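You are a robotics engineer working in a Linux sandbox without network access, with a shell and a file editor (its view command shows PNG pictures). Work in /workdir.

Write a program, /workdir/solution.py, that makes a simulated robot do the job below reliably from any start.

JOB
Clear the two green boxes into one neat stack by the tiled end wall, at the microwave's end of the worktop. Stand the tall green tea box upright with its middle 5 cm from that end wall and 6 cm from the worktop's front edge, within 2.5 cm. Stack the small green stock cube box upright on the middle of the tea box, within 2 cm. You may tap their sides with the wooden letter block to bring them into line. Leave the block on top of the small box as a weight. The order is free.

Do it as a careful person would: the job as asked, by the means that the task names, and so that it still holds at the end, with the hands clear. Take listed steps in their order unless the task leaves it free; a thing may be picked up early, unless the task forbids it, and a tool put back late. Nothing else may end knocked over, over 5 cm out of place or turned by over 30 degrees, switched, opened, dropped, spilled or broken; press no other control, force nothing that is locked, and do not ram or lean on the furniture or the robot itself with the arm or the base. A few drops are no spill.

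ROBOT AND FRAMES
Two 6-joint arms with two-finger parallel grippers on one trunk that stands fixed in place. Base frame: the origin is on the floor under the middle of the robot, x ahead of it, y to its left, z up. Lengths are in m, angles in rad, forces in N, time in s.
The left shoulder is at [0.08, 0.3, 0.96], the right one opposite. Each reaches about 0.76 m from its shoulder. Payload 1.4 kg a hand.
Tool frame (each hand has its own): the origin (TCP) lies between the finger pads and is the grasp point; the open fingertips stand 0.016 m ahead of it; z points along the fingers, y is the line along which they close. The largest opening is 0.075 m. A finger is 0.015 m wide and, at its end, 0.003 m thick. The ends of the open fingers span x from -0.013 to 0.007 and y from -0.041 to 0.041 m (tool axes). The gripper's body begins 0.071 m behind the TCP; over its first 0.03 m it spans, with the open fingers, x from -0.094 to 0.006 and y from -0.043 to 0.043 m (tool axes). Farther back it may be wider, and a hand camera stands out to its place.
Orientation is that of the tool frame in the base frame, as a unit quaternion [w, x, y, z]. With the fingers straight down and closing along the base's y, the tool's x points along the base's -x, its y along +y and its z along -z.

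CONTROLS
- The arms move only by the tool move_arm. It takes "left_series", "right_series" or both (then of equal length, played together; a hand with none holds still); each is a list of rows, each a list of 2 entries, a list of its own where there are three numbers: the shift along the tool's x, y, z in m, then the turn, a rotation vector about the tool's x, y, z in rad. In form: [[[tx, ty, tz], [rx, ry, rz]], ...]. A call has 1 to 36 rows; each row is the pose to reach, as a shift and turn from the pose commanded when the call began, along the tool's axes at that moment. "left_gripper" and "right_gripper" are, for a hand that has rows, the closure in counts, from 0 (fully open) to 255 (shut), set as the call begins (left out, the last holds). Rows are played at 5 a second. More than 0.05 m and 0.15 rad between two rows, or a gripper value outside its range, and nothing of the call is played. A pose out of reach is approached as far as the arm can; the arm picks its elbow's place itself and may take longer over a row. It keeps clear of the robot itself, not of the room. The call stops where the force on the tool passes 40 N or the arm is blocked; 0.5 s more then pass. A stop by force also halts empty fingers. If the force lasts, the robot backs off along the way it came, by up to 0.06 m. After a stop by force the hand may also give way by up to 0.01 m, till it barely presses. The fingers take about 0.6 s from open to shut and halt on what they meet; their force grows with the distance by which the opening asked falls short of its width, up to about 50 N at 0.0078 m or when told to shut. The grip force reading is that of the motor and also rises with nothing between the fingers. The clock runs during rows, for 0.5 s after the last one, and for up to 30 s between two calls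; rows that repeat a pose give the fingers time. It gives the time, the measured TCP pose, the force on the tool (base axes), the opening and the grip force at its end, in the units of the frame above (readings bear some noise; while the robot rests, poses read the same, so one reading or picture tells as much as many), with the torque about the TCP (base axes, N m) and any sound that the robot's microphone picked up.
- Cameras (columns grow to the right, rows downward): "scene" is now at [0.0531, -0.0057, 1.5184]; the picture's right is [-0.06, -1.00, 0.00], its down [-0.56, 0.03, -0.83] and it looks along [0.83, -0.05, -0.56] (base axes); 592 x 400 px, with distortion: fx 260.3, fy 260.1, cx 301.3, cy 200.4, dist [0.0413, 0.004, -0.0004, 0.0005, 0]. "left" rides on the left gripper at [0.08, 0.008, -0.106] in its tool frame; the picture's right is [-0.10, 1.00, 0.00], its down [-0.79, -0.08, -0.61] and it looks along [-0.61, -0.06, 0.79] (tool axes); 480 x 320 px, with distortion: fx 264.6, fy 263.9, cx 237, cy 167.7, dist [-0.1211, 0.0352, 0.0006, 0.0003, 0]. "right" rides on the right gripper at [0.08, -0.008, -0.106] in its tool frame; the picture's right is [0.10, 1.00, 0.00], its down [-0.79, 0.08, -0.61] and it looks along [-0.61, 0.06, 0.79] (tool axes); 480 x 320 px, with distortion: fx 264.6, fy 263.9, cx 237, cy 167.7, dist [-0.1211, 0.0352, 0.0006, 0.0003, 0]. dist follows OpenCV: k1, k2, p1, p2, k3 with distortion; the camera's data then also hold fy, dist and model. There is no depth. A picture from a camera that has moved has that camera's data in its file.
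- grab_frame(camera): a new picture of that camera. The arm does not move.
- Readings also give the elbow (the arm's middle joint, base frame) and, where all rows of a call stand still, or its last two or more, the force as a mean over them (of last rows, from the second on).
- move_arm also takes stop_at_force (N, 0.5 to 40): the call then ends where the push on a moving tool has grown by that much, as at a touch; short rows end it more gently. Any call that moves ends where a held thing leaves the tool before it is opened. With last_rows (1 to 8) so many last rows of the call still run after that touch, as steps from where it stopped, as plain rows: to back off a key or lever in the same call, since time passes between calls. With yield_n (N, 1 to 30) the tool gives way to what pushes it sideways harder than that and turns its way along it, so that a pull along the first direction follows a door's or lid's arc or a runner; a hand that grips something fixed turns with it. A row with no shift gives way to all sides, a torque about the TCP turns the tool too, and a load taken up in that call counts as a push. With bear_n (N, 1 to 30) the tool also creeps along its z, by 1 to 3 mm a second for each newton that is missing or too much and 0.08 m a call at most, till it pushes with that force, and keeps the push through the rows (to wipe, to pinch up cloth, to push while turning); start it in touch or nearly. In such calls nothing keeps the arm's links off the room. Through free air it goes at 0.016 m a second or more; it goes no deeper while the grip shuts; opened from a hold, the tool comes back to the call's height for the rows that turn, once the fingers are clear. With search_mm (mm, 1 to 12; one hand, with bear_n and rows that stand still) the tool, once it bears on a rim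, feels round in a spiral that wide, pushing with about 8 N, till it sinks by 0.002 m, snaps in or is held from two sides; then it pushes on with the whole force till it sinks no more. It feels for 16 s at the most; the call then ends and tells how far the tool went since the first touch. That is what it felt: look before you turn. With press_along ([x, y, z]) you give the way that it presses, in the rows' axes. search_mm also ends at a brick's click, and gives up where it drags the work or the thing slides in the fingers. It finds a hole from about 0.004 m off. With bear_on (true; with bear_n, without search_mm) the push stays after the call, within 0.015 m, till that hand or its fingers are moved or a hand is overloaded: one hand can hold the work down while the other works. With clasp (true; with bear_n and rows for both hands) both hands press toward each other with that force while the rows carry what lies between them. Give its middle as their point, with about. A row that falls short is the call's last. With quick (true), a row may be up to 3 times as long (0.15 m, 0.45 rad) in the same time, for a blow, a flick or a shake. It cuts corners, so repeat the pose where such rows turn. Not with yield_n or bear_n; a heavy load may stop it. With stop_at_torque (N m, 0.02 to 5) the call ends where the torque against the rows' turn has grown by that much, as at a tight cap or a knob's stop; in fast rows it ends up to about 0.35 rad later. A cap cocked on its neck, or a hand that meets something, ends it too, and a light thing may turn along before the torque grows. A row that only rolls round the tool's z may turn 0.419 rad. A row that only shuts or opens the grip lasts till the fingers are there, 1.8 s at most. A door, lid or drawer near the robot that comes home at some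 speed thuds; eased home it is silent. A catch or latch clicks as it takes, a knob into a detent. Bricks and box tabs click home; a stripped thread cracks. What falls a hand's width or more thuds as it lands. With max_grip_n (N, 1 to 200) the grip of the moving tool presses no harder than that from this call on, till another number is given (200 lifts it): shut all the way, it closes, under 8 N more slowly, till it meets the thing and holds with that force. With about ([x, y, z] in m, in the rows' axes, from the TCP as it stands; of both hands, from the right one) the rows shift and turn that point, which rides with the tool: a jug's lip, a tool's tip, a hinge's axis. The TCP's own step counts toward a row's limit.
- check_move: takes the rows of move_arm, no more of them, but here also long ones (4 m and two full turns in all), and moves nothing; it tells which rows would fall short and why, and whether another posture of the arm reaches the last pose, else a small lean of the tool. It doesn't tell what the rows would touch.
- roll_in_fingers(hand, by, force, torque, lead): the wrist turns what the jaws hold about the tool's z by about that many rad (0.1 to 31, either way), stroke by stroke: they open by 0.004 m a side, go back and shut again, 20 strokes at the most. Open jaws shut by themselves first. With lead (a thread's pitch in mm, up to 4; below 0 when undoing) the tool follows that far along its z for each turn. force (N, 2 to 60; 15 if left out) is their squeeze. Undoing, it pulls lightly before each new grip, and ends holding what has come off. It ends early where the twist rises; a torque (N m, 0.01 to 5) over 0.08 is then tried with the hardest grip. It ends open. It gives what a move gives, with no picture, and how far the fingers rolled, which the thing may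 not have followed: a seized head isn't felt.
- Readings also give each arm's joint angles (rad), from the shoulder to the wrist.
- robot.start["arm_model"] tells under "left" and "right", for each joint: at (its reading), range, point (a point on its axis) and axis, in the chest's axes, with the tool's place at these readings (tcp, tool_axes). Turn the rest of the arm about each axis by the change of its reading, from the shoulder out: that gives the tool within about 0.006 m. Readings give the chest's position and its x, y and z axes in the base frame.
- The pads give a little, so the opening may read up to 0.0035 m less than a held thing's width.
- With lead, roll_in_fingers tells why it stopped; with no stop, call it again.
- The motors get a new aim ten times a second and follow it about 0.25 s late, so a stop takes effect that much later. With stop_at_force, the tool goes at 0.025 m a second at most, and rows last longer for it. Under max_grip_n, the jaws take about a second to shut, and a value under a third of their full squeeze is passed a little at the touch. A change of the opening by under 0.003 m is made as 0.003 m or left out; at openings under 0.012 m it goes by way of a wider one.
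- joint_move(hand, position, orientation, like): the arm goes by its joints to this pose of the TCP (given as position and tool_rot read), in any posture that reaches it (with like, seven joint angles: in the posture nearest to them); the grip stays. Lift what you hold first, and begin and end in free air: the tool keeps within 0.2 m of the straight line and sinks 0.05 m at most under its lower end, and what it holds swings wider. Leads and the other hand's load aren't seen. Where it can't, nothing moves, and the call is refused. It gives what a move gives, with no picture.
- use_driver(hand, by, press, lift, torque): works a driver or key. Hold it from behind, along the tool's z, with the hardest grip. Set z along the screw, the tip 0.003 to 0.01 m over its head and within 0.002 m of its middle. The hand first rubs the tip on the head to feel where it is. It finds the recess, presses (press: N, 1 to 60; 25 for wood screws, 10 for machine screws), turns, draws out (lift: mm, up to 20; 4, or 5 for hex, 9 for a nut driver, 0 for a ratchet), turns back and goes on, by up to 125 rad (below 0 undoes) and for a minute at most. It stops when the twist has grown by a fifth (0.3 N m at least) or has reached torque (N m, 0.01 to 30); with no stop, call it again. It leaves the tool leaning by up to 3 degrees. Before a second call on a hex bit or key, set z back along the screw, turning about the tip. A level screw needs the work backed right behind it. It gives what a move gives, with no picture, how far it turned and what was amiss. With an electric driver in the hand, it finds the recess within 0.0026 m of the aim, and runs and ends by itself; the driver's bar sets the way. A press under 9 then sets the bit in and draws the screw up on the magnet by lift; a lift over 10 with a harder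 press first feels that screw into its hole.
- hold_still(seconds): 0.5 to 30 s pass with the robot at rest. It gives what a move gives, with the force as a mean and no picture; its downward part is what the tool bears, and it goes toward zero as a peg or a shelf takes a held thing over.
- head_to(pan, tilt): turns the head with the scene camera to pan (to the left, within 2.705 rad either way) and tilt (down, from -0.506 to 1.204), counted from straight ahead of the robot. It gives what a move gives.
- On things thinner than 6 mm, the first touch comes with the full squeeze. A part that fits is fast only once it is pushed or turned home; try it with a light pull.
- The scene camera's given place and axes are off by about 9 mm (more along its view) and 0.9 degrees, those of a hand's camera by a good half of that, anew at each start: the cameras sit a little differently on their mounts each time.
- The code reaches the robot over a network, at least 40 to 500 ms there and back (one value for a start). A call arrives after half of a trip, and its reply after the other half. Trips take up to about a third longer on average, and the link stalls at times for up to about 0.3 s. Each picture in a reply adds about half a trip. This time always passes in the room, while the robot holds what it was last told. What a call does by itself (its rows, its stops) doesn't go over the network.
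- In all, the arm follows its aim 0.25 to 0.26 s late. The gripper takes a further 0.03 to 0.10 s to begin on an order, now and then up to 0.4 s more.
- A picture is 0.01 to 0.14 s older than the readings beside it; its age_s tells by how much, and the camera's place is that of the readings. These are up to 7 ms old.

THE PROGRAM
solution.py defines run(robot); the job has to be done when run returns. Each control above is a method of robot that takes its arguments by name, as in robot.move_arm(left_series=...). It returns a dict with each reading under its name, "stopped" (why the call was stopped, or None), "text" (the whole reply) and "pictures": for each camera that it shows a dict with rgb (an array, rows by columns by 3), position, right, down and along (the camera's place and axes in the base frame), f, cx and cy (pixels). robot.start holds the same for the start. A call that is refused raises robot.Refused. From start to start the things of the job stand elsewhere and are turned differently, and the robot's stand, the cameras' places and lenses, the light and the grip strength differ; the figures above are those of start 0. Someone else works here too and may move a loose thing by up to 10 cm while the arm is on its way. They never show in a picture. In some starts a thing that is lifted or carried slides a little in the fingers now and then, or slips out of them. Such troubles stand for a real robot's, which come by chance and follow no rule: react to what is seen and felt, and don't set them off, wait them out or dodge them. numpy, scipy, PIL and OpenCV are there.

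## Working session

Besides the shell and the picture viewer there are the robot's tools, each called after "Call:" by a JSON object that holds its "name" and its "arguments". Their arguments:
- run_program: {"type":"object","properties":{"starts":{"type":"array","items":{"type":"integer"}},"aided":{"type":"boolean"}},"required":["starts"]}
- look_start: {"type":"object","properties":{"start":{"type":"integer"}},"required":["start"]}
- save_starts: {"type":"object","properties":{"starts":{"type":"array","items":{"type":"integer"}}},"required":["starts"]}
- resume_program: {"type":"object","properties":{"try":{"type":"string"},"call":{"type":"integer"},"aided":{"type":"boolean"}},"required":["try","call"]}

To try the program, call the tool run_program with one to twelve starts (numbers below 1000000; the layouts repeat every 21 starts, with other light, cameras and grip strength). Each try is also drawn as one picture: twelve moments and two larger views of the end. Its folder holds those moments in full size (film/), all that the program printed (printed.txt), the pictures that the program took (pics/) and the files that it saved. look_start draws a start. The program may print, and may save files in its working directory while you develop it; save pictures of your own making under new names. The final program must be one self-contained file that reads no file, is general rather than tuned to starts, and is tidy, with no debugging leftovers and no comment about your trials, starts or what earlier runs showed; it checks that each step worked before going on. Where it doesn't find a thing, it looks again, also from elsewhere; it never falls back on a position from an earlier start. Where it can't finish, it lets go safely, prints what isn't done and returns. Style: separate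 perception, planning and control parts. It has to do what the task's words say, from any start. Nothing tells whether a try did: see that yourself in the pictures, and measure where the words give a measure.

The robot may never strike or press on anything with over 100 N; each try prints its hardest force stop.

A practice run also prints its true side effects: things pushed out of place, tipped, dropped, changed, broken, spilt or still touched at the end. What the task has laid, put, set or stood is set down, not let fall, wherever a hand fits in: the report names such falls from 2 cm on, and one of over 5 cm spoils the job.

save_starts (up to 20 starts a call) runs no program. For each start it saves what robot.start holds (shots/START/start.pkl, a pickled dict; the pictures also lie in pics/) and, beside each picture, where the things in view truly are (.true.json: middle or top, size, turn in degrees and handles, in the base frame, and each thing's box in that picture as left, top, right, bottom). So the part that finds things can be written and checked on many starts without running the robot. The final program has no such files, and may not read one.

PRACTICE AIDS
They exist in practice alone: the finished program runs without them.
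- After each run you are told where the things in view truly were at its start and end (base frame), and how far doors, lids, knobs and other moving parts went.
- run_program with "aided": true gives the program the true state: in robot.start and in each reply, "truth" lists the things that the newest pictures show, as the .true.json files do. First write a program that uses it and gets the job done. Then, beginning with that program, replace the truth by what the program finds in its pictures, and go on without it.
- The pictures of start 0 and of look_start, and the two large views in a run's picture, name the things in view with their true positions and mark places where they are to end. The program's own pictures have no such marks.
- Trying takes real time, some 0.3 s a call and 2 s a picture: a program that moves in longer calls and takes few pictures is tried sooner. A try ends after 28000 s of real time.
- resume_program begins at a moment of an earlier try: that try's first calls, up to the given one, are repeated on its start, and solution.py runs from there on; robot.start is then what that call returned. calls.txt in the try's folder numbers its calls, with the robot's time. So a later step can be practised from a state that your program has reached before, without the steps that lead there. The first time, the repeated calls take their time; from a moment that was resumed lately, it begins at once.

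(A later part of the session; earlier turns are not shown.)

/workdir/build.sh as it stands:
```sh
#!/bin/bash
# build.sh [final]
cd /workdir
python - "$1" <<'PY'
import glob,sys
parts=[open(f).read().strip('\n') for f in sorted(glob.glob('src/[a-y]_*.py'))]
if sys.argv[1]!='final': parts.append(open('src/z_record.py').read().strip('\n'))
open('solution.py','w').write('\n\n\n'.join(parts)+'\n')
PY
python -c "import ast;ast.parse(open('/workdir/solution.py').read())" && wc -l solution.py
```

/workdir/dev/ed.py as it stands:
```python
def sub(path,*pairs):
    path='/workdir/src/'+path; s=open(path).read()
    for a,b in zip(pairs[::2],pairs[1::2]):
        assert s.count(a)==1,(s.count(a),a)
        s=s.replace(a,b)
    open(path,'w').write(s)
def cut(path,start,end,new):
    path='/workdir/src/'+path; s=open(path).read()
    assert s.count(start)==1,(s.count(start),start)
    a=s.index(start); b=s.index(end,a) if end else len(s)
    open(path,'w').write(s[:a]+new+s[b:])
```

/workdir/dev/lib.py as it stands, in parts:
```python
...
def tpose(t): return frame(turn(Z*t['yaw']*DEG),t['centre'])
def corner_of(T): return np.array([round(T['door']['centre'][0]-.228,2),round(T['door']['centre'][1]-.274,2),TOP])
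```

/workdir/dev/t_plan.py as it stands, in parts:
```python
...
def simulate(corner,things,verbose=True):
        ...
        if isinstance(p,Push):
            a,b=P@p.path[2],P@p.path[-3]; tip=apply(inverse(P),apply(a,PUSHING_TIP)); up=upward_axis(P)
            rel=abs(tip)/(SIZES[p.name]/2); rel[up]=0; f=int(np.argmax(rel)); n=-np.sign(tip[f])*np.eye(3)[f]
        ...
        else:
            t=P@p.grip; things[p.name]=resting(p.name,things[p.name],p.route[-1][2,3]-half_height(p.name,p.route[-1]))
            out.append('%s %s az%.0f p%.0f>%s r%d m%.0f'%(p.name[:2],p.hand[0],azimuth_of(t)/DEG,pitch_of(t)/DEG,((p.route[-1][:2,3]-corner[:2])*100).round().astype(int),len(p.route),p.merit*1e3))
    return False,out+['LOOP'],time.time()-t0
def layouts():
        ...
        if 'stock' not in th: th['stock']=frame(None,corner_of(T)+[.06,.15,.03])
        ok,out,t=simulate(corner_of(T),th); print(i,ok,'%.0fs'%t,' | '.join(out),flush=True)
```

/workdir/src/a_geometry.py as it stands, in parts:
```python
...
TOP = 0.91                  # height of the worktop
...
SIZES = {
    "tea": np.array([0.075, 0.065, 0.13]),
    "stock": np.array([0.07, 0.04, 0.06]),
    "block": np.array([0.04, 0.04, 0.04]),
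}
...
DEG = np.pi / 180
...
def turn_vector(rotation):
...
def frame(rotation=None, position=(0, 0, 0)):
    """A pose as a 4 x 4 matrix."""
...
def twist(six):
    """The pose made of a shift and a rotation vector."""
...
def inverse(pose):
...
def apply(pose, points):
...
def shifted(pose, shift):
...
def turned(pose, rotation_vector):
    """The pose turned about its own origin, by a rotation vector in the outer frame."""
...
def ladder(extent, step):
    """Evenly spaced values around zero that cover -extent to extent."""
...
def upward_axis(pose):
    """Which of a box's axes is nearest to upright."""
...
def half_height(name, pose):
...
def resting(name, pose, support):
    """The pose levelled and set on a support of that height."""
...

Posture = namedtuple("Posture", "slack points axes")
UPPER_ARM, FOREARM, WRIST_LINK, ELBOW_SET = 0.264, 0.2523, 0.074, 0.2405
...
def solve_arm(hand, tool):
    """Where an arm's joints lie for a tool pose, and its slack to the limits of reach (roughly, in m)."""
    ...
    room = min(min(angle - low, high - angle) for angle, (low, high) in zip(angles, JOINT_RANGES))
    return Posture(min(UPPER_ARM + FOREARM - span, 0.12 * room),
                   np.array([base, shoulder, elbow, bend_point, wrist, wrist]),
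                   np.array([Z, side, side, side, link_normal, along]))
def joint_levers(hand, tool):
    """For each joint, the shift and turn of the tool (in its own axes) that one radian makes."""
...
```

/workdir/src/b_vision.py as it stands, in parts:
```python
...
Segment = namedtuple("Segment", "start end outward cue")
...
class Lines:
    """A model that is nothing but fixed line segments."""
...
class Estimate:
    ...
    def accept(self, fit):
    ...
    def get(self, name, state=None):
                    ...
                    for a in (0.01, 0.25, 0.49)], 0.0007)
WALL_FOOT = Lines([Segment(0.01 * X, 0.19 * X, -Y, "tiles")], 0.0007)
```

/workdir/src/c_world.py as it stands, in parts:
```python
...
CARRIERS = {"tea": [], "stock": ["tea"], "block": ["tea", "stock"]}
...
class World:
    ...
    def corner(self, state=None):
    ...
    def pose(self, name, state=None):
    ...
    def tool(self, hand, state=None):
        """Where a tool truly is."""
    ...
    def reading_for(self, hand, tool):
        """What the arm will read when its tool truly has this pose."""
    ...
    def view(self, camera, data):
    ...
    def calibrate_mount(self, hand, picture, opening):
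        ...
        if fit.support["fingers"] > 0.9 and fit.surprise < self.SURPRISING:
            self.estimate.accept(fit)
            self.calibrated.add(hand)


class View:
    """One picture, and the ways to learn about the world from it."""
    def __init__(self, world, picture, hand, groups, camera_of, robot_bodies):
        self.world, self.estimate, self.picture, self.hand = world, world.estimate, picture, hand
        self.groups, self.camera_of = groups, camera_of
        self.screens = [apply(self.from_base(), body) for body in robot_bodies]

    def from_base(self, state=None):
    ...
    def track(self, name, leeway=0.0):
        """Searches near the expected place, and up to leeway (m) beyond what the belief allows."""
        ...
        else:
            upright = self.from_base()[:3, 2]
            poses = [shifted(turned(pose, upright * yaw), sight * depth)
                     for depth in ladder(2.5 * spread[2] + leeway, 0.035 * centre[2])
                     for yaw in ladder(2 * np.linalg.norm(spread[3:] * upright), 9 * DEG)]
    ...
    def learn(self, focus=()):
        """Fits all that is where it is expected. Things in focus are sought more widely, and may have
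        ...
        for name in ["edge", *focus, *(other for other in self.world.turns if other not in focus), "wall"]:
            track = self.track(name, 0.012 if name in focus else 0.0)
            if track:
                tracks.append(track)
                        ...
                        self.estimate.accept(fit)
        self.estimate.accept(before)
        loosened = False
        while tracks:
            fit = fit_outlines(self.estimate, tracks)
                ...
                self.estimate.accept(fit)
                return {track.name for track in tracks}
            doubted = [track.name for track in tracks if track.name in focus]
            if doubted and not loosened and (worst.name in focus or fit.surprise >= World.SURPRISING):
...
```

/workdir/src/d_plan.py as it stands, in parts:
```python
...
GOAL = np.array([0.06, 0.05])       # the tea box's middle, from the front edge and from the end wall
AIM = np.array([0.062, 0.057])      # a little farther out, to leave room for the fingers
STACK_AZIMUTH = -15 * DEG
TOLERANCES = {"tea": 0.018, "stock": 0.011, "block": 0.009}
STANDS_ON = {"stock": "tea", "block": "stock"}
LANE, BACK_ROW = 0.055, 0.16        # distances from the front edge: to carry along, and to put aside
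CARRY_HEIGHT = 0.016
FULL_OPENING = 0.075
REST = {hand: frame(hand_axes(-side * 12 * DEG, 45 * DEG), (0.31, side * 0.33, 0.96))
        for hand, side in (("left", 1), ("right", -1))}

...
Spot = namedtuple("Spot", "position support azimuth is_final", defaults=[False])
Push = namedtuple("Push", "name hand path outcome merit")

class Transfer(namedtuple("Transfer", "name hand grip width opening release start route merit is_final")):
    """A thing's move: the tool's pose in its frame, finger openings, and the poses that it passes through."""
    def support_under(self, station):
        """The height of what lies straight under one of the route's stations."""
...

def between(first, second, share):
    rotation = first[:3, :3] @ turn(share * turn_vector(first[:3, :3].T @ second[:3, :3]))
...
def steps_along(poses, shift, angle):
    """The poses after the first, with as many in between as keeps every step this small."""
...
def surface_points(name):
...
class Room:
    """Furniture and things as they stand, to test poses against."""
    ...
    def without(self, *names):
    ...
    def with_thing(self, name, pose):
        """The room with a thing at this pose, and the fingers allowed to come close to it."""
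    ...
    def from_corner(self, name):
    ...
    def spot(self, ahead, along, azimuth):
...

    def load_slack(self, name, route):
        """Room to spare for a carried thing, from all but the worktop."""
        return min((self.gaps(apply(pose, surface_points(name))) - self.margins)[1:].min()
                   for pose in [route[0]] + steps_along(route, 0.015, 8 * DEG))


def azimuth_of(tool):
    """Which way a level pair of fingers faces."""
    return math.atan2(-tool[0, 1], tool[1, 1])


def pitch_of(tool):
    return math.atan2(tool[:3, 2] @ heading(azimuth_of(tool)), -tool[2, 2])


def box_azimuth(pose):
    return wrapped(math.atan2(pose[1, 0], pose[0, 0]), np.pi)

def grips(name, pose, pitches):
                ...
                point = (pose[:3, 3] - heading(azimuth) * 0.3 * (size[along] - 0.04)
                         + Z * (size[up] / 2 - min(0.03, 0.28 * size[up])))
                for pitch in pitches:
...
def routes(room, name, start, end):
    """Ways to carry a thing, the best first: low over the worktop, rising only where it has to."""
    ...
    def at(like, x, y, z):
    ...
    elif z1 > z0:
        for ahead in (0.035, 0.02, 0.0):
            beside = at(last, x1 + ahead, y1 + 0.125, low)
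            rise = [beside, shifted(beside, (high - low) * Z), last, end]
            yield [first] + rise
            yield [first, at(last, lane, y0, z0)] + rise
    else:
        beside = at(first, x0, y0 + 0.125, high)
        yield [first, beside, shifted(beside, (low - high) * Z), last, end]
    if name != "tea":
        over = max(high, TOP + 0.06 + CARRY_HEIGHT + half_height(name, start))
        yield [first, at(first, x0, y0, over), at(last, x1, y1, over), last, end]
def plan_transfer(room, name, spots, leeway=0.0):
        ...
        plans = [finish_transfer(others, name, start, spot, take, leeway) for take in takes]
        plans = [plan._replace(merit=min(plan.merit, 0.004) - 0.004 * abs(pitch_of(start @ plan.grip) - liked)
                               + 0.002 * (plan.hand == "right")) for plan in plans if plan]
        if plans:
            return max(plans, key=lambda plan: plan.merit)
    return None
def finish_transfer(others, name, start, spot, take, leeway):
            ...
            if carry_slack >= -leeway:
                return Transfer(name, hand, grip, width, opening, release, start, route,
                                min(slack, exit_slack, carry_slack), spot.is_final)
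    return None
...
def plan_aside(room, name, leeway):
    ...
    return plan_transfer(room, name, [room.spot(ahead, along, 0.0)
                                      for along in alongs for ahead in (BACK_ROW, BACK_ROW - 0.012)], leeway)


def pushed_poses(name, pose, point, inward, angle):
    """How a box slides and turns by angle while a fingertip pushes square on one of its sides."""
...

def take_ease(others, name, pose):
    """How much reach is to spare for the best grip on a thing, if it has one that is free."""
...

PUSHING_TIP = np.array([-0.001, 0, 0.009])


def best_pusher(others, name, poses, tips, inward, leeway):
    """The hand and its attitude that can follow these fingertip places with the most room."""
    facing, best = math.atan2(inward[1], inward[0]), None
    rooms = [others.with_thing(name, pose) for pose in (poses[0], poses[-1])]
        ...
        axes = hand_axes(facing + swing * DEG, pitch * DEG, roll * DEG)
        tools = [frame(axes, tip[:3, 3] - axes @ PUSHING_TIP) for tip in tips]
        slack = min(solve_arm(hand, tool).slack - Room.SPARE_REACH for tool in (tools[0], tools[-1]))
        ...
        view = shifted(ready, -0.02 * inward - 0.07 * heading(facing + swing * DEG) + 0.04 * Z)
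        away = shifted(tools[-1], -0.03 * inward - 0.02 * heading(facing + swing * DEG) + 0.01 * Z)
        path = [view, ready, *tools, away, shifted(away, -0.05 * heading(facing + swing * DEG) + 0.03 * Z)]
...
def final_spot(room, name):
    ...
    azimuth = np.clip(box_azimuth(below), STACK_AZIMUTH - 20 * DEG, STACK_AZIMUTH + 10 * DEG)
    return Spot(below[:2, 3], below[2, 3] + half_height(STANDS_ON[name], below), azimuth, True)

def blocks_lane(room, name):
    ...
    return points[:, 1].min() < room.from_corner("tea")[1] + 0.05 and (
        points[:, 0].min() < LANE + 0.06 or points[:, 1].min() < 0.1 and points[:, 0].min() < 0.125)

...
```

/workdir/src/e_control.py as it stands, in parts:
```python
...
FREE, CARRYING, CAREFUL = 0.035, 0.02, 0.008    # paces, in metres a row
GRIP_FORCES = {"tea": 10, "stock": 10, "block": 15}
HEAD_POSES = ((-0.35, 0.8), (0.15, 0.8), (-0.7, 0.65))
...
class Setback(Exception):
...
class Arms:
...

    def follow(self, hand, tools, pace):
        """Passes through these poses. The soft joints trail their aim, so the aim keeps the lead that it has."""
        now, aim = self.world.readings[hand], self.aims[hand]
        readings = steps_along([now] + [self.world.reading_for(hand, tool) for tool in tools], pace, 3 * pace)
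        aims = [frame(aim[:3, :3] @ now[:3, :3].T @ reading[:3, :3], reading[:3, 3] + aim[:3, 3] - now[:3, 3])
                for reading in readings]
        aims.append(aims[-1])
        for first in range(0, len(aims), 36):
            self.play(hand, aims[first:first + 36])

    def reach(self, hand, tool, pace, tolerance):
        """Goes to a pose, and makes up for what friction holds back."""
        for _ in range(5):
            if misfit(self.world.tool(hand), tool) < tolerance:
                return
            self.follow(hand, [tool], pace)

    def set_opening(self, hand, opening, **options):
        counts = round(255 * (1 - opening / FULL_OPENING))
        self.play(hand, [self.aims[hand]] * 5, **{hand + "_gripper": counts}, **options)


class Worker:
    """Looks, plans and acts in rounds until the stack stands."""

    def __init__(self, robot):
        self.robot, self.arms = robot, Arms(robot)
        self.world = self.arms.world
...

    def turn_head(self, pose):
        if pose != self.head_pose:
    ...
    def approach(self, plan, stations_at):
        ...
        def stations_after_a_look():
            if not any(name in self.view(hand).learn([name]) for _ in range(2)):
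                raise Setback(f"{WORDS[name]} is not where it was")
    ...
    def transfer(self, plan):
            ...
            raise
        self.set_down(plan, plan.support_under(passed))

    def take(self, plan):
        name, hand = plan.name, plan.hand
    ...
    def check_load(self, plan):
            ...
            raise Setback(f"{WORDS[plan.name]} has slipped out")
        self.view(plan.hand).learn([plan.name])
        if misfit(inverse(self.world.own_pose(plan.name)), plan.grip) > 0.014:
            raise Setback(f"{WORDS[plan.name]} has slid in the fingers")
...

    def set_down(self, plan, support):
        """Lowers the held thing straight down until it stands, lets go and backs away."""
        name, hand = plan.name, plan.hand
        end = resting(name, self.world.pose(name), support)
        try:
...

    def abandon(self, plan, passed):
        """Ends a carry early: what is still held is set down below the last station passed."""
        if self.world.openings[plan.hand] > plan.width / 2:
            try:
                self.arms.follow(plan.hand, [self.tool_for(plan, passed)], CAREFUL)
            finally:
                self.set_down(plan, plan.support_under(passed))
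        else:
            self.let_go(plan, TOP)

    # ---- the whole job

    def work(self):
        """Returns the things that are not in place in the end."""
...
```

```bash
cd /workdir/dev; python - <<'EOF'
from ed import *
sub('b_vision.py','WALL_FOOT = Lines([Segment(0.01 * X, 0.19 * X, -Y, "tiles")], 0.0007)','WALL_FOOT = Lines([Segment(np.array([0.015, -0.004, 0]), np.array([0.19, -0.004, 0]), -Y, "tiles")], 0.001)')
sub('a_geometry.py','"slack points axes"','"slack angles points axes"',
'''0.12 * room),
''','''0.12 * room), np.array([azimuth, *angles]),
''')
sub('c_world.py','''        self.groups, self.camera_of = groups, camera_of
''','''        self.groups, self.camera_of, self.seen = groups, camera_of, set()
''',
'''            track = self.track(name, 0.012 if name in focus else 0.0)
''','''            track = None if name in self.seen else self.track(name, 0.012 if name in focus else 0.0)
''',
'''                return {track.name for track in tracks}
''','''                self.seen |= {track.name for track in tracks}
                return self.seen
''','''        self.estimate.accept(before)
        return set()
''','''        self.estimate.accept(before)
        return self.seen
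''',
'''                return
            self.estimate.accept(fit)
        self.world.corner_found = True
''','''                return
            self.estimate.accept(fit)
        self.seen |= {"edge", "wall"}
        self.world.corner_found = True
''',
'''        else:
            upright = self.from_base()[:3, 2]
''','''        elif self.hand and self.world.holders.get(name) == self.hand:
            upright, across = self.from_base()[:3, 2], self.from_base()[:3, :3] @ self.world.tool(self.hand)[:3, 1]
            poses = [shifted(turned(pose, across * tilt), sight * depth - upright * drop)
                     for drop in np.arange(0, 0.026, 0.005) for depth in ladder(0.005, 0.005)
                     for tilt in ladder(12 * DEG, 6 * DEG)]
            reach = 12
        else:
            upright = self.from_base()[:3, 2]
''')

# ---------------- planning
sub('d_plan.py','AIM = np.array([0.062, 0.057])','AIM = np.array([0.063, 0.058])',
'{"tea": 0.018, "stock": 0.011, "block": 0.009}','{"tea": 0.02, "stock": 0.015, "block": 0.012}',
'CARRY_HEIGHT = 0.016\n','CARRY_HEIGHT, CROSSING_HEIGHT = 0.016, 0.03     # under a thing: over the worktop, and over the stack\nGRIP_DEPTHS = {"tea": 0.03, "stock": 0.02, "block": 0.013}\n',
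'Z * (size[up] / 2 - min(0.03, 0.28 * size[up])))','Z * (size[up] / 2 - min(GRIP_DEPTHS[name], size[up] / 3)))')
cut('d_plan.py','Push = namedtuple','def between','''Transfer = namedtuple("Transfer", "name hand grip width opening release route merit is_final")
Push = namedtuple("Push", "name hand path outcome merit")


''')
sub('d_plan.py','''return Transfer(name, hand, grip, width, opening, release, start, route,
                                min(slack, exit_slack, carry_slack), spot.is_final)''','''return Transfer(name, hand, grip, width, opening, release, route,
                                min(slack, exit_slack, carry_slack), spot.is_final)''')
cut('d_plan.py','    def load_slack','def azimuth_of','''    def load_slack(self, name, route):
        """Room to spare for a moved thing, from all but the worktop. It may stay as near as it begins."""
        gaps = [self.gaps(apply(pose, surface_points(name))) for pose in [route[0]] + steps_along(route, 0.015, 8 * DEG)]
        return (np.array(gaps) - np.minimum(self.margins, gaps[0] - 0.002))[:, 1:].min()

    def support_below(self, name, pose):
        """The height of what a thing would stand on if it were lowered, or None if it would meet an edge."""
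        for other in CARRIERS[name][::-1]:
            if other in self.things and np.linalg.norm((self.things[other] - pose)[:2, 3]) < TOLERANCES[name]:
                return self.top_of(other)
        return TOP if self.gaps(apply(resting(name, pose, TOP), surface_points(name)))[1:].min() > 0 else None

    def top_of(self, name):
        return self.things[name][2, 3] + half_height(name, self.things[name])


''')
sub('d_plan.py','''        for ahead in (0.035, 0.02, 0.0):
            beside = at(last, x1 + ahead, y1 + 0.125, low)
            rise = [beside, shifted(beside, (high - low) * Z), last, end]
''','''        above = shifted(end, CROSSING_HEIGHT * Z)
        for ahead in (0.05, 0.035, 0.02, 0.0):
            rise = [at(last, x1 + ahead, y1 + 0.125, height) for height in (z0, above[2, 3])] + [above, end]
''','''        beside = at(first, x0, y0 + 0.125, high)
        yield [first, beside, shifted(beside, (low - high) * Z), last, end]
''','''        above = shifted(start, CROSSING_HEIGHT * Z)
        yield [above, at(first, x0, y0 + 0.125, above[2, 3]), at(first, x0, y0 + 0.125, z1), last, end]
''','over = max(high, TOP + 0.06 + CARRY_HEIGHT + half_height(name, start))','over = max(high - CARRY_HEIGHT, TOP + 0.06 + half_height(name, start)) + CROSSING_HEIGHT',
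'''        plans = [plan._replace(merit=min(plan.merit, 0.004) - 0.004 * abs(pitch_of(start @ plan.grip) - liked)
                               + 0.002 * (plan.hand == "right")) for plan in plans if plan]
''','''        plans = [plan._replace(merit=min(plan.merit, 0.004) - 0.004 * abs(pitch_of(start @ plan.grip) - liked)
                               - 0.001 * abs(azimuth_of(start @ plan.grip)) + 0.002 * (plan.hand == "right"))
                 for plan in plans if plan]
''',
'Spot(below[:2, 3], below[2, 3] + half_height(STANDS_ON[name], below), azimuth, True)','Spot(below[:2, 3], room.top_of(STANDS_ON[name]), azimuth, True)')
cut('d_plan.py','def pushed_poses','def take_ease','''def pushed_poses(name, pose, point, force, angle):
    """How a box slides and turns by angle while a fingertip pushes it at a point (both in its own frame)."""
    radius = np.linalg.norm(np.delete(SIZES[name], upward_axis(pose))) / 2
    spin = (pose[:3, :3] @ np.cross(point, force))[2] / radius ** 2
    poses = [pose]
    for _ in range(round(angle / (5 * DEG))):
        halfway = turned(poses[-1], Z * math.copysign(2.5 * DEG, spin))
        poses.append(shifted(turned(halfway, Z * math.copysign(2.5 * DEG, spin)),
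                             halfway[:3, :3] @ force * 5 * DEG / abs(spin)))
    return poses


def plan_push(room, name, leeway):
    """A push low down near a corner that turns a box until a hand can take it, without driving it backward."""
    start, size, others = room.things[name], SIZES[name], room.without(name)
    up, axes, options = upward_axis(start), np.eye(3), []
    low = start[:3, :3].T @ Z * (min(0.028, size[up] / 2) - size[up] / 2)
    for face, along in itertools.permutations(axis for axis in range(3) if axis != up):
        for side, end, angle in itertools.product((-1, 1), (-1, 1), np.arange(20, 75, 10) * DEG):
            inward, outward = -side * axes[face], end * axes[along]
            point = -inward * size[face] / 2 + outward * (size[along] / 2 - 0.013) + low
            poses = pushed_poses(name, start, point, inward * math.cos(PUSH_SLANT) + outward * math.sin(PUSH_SLANT), angle)
            ahead = poses[-1][0, 3] - room.corner[0]
            if ahead > 0.055 and others.load_slack(name, poses) >= -leeway:
                ease = min(take_ease(others, name, pose) for pose in (poses[-3], poses[-1]))
                backward = max(0.0, ahead - max(room.from_corner(name)[0], 0.1))
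                if ease > 0:
                    options.append((min(ease, 0.03) - 0.02 * angle - 0.6 * backward, poses, point, inward))
    for _, poses, point, inward in sorted(options, key=lambda option: -option[0]):
        after = others.with_thing(name, poses[-2])
        plan = best_pusher(others, name, poses, point, inward, leeway)
        if plan and plan_relay(after, name, final_spot(after, name), leeway):
            return plan
    return None


''')
sub('d_plan.py','PUSHING_TIP = np.array([-0.001, 0, 0.009])\n\n\n','',
'FULL_OPENING = 0.075\n','FULL_OPENING = 0.075\nPUSHING_TIP, PUSH_SLANT = np.array([0, 0, 0.012]), 15 * DEG\n',
'''def best_pusher(others, name, poses, tips, inward, leeway):
    """The hand and its attitude that can follow these fingertip places with the most room."""
''','''def best_pusher(others, name, poses, point, inward, leeway):
    """The hand and its attitude that can follow a point of the box through these poses with the most room."""
    tips = [apply(pose, point - 0.004 * inward) for pose in poses]
    inward, last_inward = poses[0][:3, :3] @ inward, poses[-1][:3, :3] @ inward
''','tip[:3, 3] - axes @ PUSHING_TIP','tip - axes @ PUSHING_TIP',
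'-0.03 * inward - 0.02 * heading','-0.025 * last_inward - 0.02 * heading')

# ---------------- control
cut('e_control.py','    def follow(self','    def set_opening','''    def follow(self, hand, tools, pace):
        """Passes through these poses, aiming each joint ahead by as much as its friction will hold it back."""
        now = self.world.readings[hand]
        gap = inverse(now) @ self.aims[hand]
        lead = np.linalg.lstsq(joint_levers(hand, now).T, np.append(gap[:3, 3], turn_vector(gap)), rcond=1e-3)[0]
        angles, aims = solve_arm(hand, now).angles, []
        for reading in steps_along([now] + [self.world.reading_for(hand, tool) for tool in tools], pace, 3 * pace):
            change = solve_arm(hand, reading).angles - angles
            lacking = np.where(change > 0, *JOINT_LAGS) - lead
            lead = lead + lacking * np.minimum(1, np.abs(change) / np.where(lacking * change > 0, 0.8 * DEG, 5 * DEG))
            angles = angles + change
            aims.append(reading @ twist(lead @ joint_levers(hand, reading)))
        aims = steps_along([self.aims[hand], *aims, aims[-1]], 0.048, 0.14)
        for first in range(0, len(aims), 36):
            self.play(hand, aims[first:first + 36])

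    def reach(self, hand, tool, pace, tolerance):
        """Goes to a pose and corrects what is left over, unless something holds the hand back."""
        for attempt in range(5):
            error = misfit(self.world.tool(hand), tool)
            if error < tolerance:
                return
            if attempt and error > 0.022:
                raise Setback(f"the {hand} hand is held back")
            self.follow(hand, [tool], pace)

''')
sub('e_control.py','GRIP_FORCES =','JOINT_LAGS = np.array([[0.22, 0.5, 0.42, 0.4, 0.33, 0.32], [-0.22, -0.85, -0.62, -0.5, -0.33, -0.32]]) * DEG\nGRIP_FORCES =',
'self.set_down(plan, plan.support_under(passed))\n\n    def take','self.set_down(plan)\n\n    def take',
'''        self.view(plan.hand).learn([plan.name])
        if misfit(''','''        if not self.sees(plan.hand, plan.name) or misfit(''',
'''            if not any(name in self.view(hand).learn([name]) for _ in range(2)):''','''            if not self.sees(hand, name):''',
'''    def turn_head(''','''    def sees(self, hand, name):
        return any(name in self.view(hand).learn([name]) for _ in range(2))

    def turn_head(''',
'''    def set_down(self, plan, support):
        """Lowers the held thing straight down until it stands, lets go and backs away."""
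        name, hand = plan.name, plan.hand
''','''    def support_below(self, name):
        return self.room().support_below(name, self.world.pose(name))

    def set_down(self, plan):
        """Lowers the held thing straight down until it stands, lets go and backs away."""
        name, hand = plan.name, plan.hand
        support = self.support_below(name) or plan.route[-1][2, 3] - half_height(name, plan.route[-1])
''')
cut('e_control.py','    def abandon','    # ---- the whole job','''    def abandon(self, plan, passed):
        """Ends a carry early. What is still held is set down, if need be back at the last station passed."""
        with contextlib.suppress(Setback):
            self.arms.set_opening(plan.hand, 0.0)
        if self.world.openings[plan.hand] < plan.width / 2:
            self.let_go(plan, TOP)
            return
        if self.support_below(plan.name) is None:
            with contextlib.suppress(Setback):
                self.arms.follow(plan.hand, [self.tool_for(plan, passed)], CAREFUL)
        self.set_down(plan)

''')
EOF
python - <<'EOF'
s=open('t_plan.py').read()
a=s.index("            a,b=P@p.path[2]"); b=s.index("        else:")
s=s[:a]+'''            a=P@p.path[2]; things[p.name]=p.outcome; z=a[:3,2]
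            out.append('PUSH %s az%.0f p%.0f yz%.1f turn%.0f d%s m%.0f'%(p.hand[0],math.atan2(z[1],z[0])/DEG,math.acos(-z[2])/DEG,a[2,1],turn_vector(p.outcome@inverse(P))[2]/DEG,((p.outcome-P)[:2,3]*100).round(),p.merit*1e3))
'''+s[b:]
s=s.replace("len(p.route),p.merit*1e3))","len(p.route),p.merit*1e3)+(' a%.0f'%((p.route[-3]-p.route[-1])[0,3]*1e3) if p.is_final and p.name!='tea' else ''))")
s=s.replace("' | '.join(out)","' | '.join(o for o in out if '>[16' not in o)")
open('t_plan.py','w').write(s)
EOF
timeout 560 python t_plan.py | cut -c1-300
```

```text
0 False 1s LOOP
1 False 2s LOOP
2 False 1s LOOP
3 False 1s LOOP
4 False 1s LOOP
5 False 1s LOOP
6 False 1s LOOP
7 False 1s LOOP
8 False 1s LOOP
9 False 1s LOOP
10 False 2s LOOP
11 False 1s LOOP
12 False 2s LOOP
13 False 1s LOOP
14 False 1s LOOP
15 False 1s LOOP
16 False 2s LOOP
17 False 1s LOOP
18 False 1s LOOP
19 False 2s LOOP
20 False 2s LOOP
```

```bash
cd /workdir/dev; python - <<'EOF'
from t_plan import *
T=layouts()[1]; th={n:tpose(T[n]) for n in SIZES if n in T}
print(simulate(corner_of(T),th)[1][:4])
room=Room(corner_of(T),{n:tpose(T[n]) for n in SIZES}); o=room.without('stock'); s=room.things['stock']; e=frame(s[:3,:3],room.corner+[.16,.25,.03])
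for r in routes(o,'stock',s,e): print(o.load_slack('stock',r[:-1]))
EOF
```

```text
['st r az0 p50>[16 25] r3 m6', 'st r az0 p50>[16 25] r3 m6', 'st r az0 p50>[16 25] r3 m6', 'st r az0 p50>[16 25] r3 m6']
0.004999999999999842
0.004999999999999842
0.004999999999999842
0.004999999999999842
0.004999999999999842
```

```bash
cd /workdir/dev; sed -i 's/things\[p.name\]=resting(p.name,things\[p.name\],/things[p.name]=resting(p.name,p.route[-1],/' t_plan.py; python - <<'EOF'
from ed import *
sub('d_plan.py','points[:, 0].min() < LANE + 0.06 or','points[:, 0].min() < LANE + 0.053 or','BACK_ROW - 0.012','BACK_ROW - 0.01')
EOF
timeout 560 python t_plan.py | cut -c1-300
```

```text
0 True 2s PUSH l az-40 p75 yz-0.7 turn40 d[-1. -6.] m6 | te l az-60 p70>[ 7 55] r3 m3 | te r az-0 p75>[6 6] r3 m6 | st r az0 p56>[6 6] r5 m6 a50 | bl r az-0 p52>[ 7 35] r3 m5 | bl r az-0 p62>[6 6] r5 m5 a35
1 True 2s te r az5 p75>[6 6] r5 m6 | st r az0 p56>[6 6] r5 m6 a50 | bl r az-0 p52>[ 7 35] r3 m5 | bl r az-0 p62>[6 6] r5 m5 a35
2 True 1s te r az-0 p75>[6 6] r5 m6 | st r az-0 p56>[6 6] r5 m6 a50 | bl r az-0 p54>[6 6] r5 m3 a35
3 True 1s te r az9 p75>[6 6] r4 m5 | st r az0 p56>[6 6] r5 m6 a50 | bl r az-0 p54>[6 6] r5 m3 a35
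4 True 2s te l az-5 p70>[ 7 55] r3 m4 | te r az-0 p75>[6 6] r3 m6 | st r az0 p56>[6 6] r5 m6 a50 | bl r az-0 p52>[ 7 35] r3 m5 | bl r az-0 p62>[6 6] r5 m5 a35
5 True 2s PUSH l az-42 p65 yz-0.6 turn30 d[ 1. -4.] m6 | te l az-52 p70>[ 7 55] r3 m3 | te r az-0 p75>[6 6] r3 m6 | st r az0 p56>[6 6] r5 m6 a50 | bl r az0 p52>[ 7 35] r3 m5 | bl r az0 p62>[6 6] r5 m5 a35
6 True 1s PUSH l az-45 p65 yz-0.6 turn20 d[ 0. -3.] m6 | te l az-65 p70>[ 7 47] r3 m3 | te r az-0 p75>[6 6] r3 m6 | st r az0 p56>[6 6] r5 m6 a50 | bl r az-0 p54>[6 6] r5 m3 a35
7 True 2s PUSH l az-46 p65 yz-0.6 turn30 d[ 0. -4.] m6 | te l az-56 p70>[ 7 55] r3 m3 | te r az-0 p75>[6 6] r3 m6 | st r az0 p56>[6 6] r5 m6 a50 | bl r az-0 p52>[ 7 35] r3 m5 | bl r az-0 p62>[6 6] r5 m5 a35
8 True 2s PUSH l az-51 p65 yz-0.6 turn30 d[-0. -4.] m6 | te l az-61 p70>[ 7 55] r3 m3 | te r az-0 p75>[6 6] r3 m6 | st r az0 p56>[6 6] r5 m6 a50 | bl r az-0 p52>[ 7 35] r3 m5 | bl r az-0 p62>[6 6] r5 m5 a35
9 True 1s te l az0 p70>[ 7 55] r3 m4 | te r az0 p75>[6 6] r3 m6 | st r az0 p56>[6 6] r5 m6 a50 | bl r az-0 p54>[6 6] r5 m3 a35
10 True 2s te l az-10 p70>[ 7 55] r3 m4 | te r az-0 p75>[6 6] r3 m6 | st r az0 p56>[6 6] r5 m6 a50 | bl r az-0 p52>[ 7 35] r3 m5 | bl r az-0 p62>[6 6] r5 m5 a35
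11 True 2s te l az-10 p70>[ 7 55] r3 m4 | te r az0 p75>[6 6] r3 m6 | st r az0 p56>[6 6] r5 m6 a50 | bl r az-0 p52>[ 7 35] r3 m5 | bl r az-0 p62>[6 6] r5 m5 a35
12 True 2s PUSH l az-67 p65 yz-0.9 turn30 d[ 0. -4.] m5 | te l az-57 p70>[ 7 55] r3 m3 | te r az-0 p75>[6 6] r3 m6 | st r az0 p56>[6 6] r5 m6 a50 | bl r az0 p54>[6 6] r5 m3 a35
13 True 2s PUSH l az-23 p65 yz-0.6 turn20 d[ 0. -3.] m5 | te l az-63 p70>[ 7 55] r3 m3 | te r az-0 p75>[6 6] r3 m6 | st r az0 p56>[6 6] r5 m6 a50 | bl r az-0 p54>[6 6] r5 m3 a35
14 True 3s PUSH l az-30 p65 yz-0.6 turn40 d[ 1. -6.] m5 | te l az-50 p70>[ 7 55] r3 m3 | te r az0 p75>[6 6] r3 m6 | st r az-0 p56>[6 6] r5 m6 a50 | bl r az-0 p52>[ 7 35] r3 m5 | bl r az-0 p62>[6 6] r5 m5 a35
15 True 3s PUSH l az-53 p75 yz-0.7 turn40 d[ 0. -6.] m6 | te l az-53 p70>[ 7 55] r3 m3 | te r az0 p75>[6 6] r3 m6 | st r az0 p56>[6 6] r5 m6 a50 | bl r az0 p52>[ 7 35] r3 m5 | bl r az0 p62>[6 6] r5 m5 a35
16 True 3s PUSH l az-40 p65 yz-0.6 turn30 d[ 1. -4.] m6 | te l az-50 p70>[ 7 55] r3 m3 | te r az0 p75>[6 6] r3 m6 | st r az0 p56>[6 6] r5 m6 a50 | bl r az-0 p52>[ 7 35] r3 m5 | bl r az-0 p62>[6 6] r5 m5 a35
17 True 3s PUSH l az-39 p65 yz0.9 turn60 d[ 1. -9.] m2 | te l az-39 p70>[ 7 55] r3 m3 | te r az-0 p75>[6 6] r3 m6 | st r az0 p56>[6 6] r5 m6 a50 | bl r az-0 p52>[ 7 35] r3 m5 | bl r az-0 p62>[6 6] r5 m5 a35
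18 True 1s te r az8 p75>[6 6] r5 m5 | st r az0 p56>[6 6] r5 m6 a50 | bl r az-0 p54>[6 6] r5 m3 a35
19 True 3s PUSH l az-46 p65 yz-0.6 turn30 d[ 0. -4.] m6 | te l az-56 p70>[ 7 55] r3 m3 | te r az-0 p75>[6 6] r3 m6 | st r az0 p56>[6 6] r5 m6 a50 | bl r az-0 p52>[ 7 35] r3 m5 | bl r az-0 p62>[6 6] r5 m5 a35
20 True 2s te l az-2 p70>[ 7 55] r3 m4 | te r az0 p75>[6 6] r3 m6 | st r az-0 p56>[6 6] r5 m6 a50 | bl r az-0 p52>[ 7 35] r3 m5 | bl r az-0 p62>[6 6] r5 m5 a35
```

```bash
cd /workdir; ./build.sh; cat > dev/sum.sh <<'EOF'
#!/bin/bash
# events of the runs with that prefix
for d in /workdir/runs/$1_*; do echo "== $(basename $d)"; grep -h "${2:-SETBACK\|END\|PUSH\|Error}" $d/trace.txt | sed 's/; the commanded pose is now the measured one//' | cut -c1-200; done
EOF
chmod +x dev/sum.sh
```

```text
1717 solution.py
```

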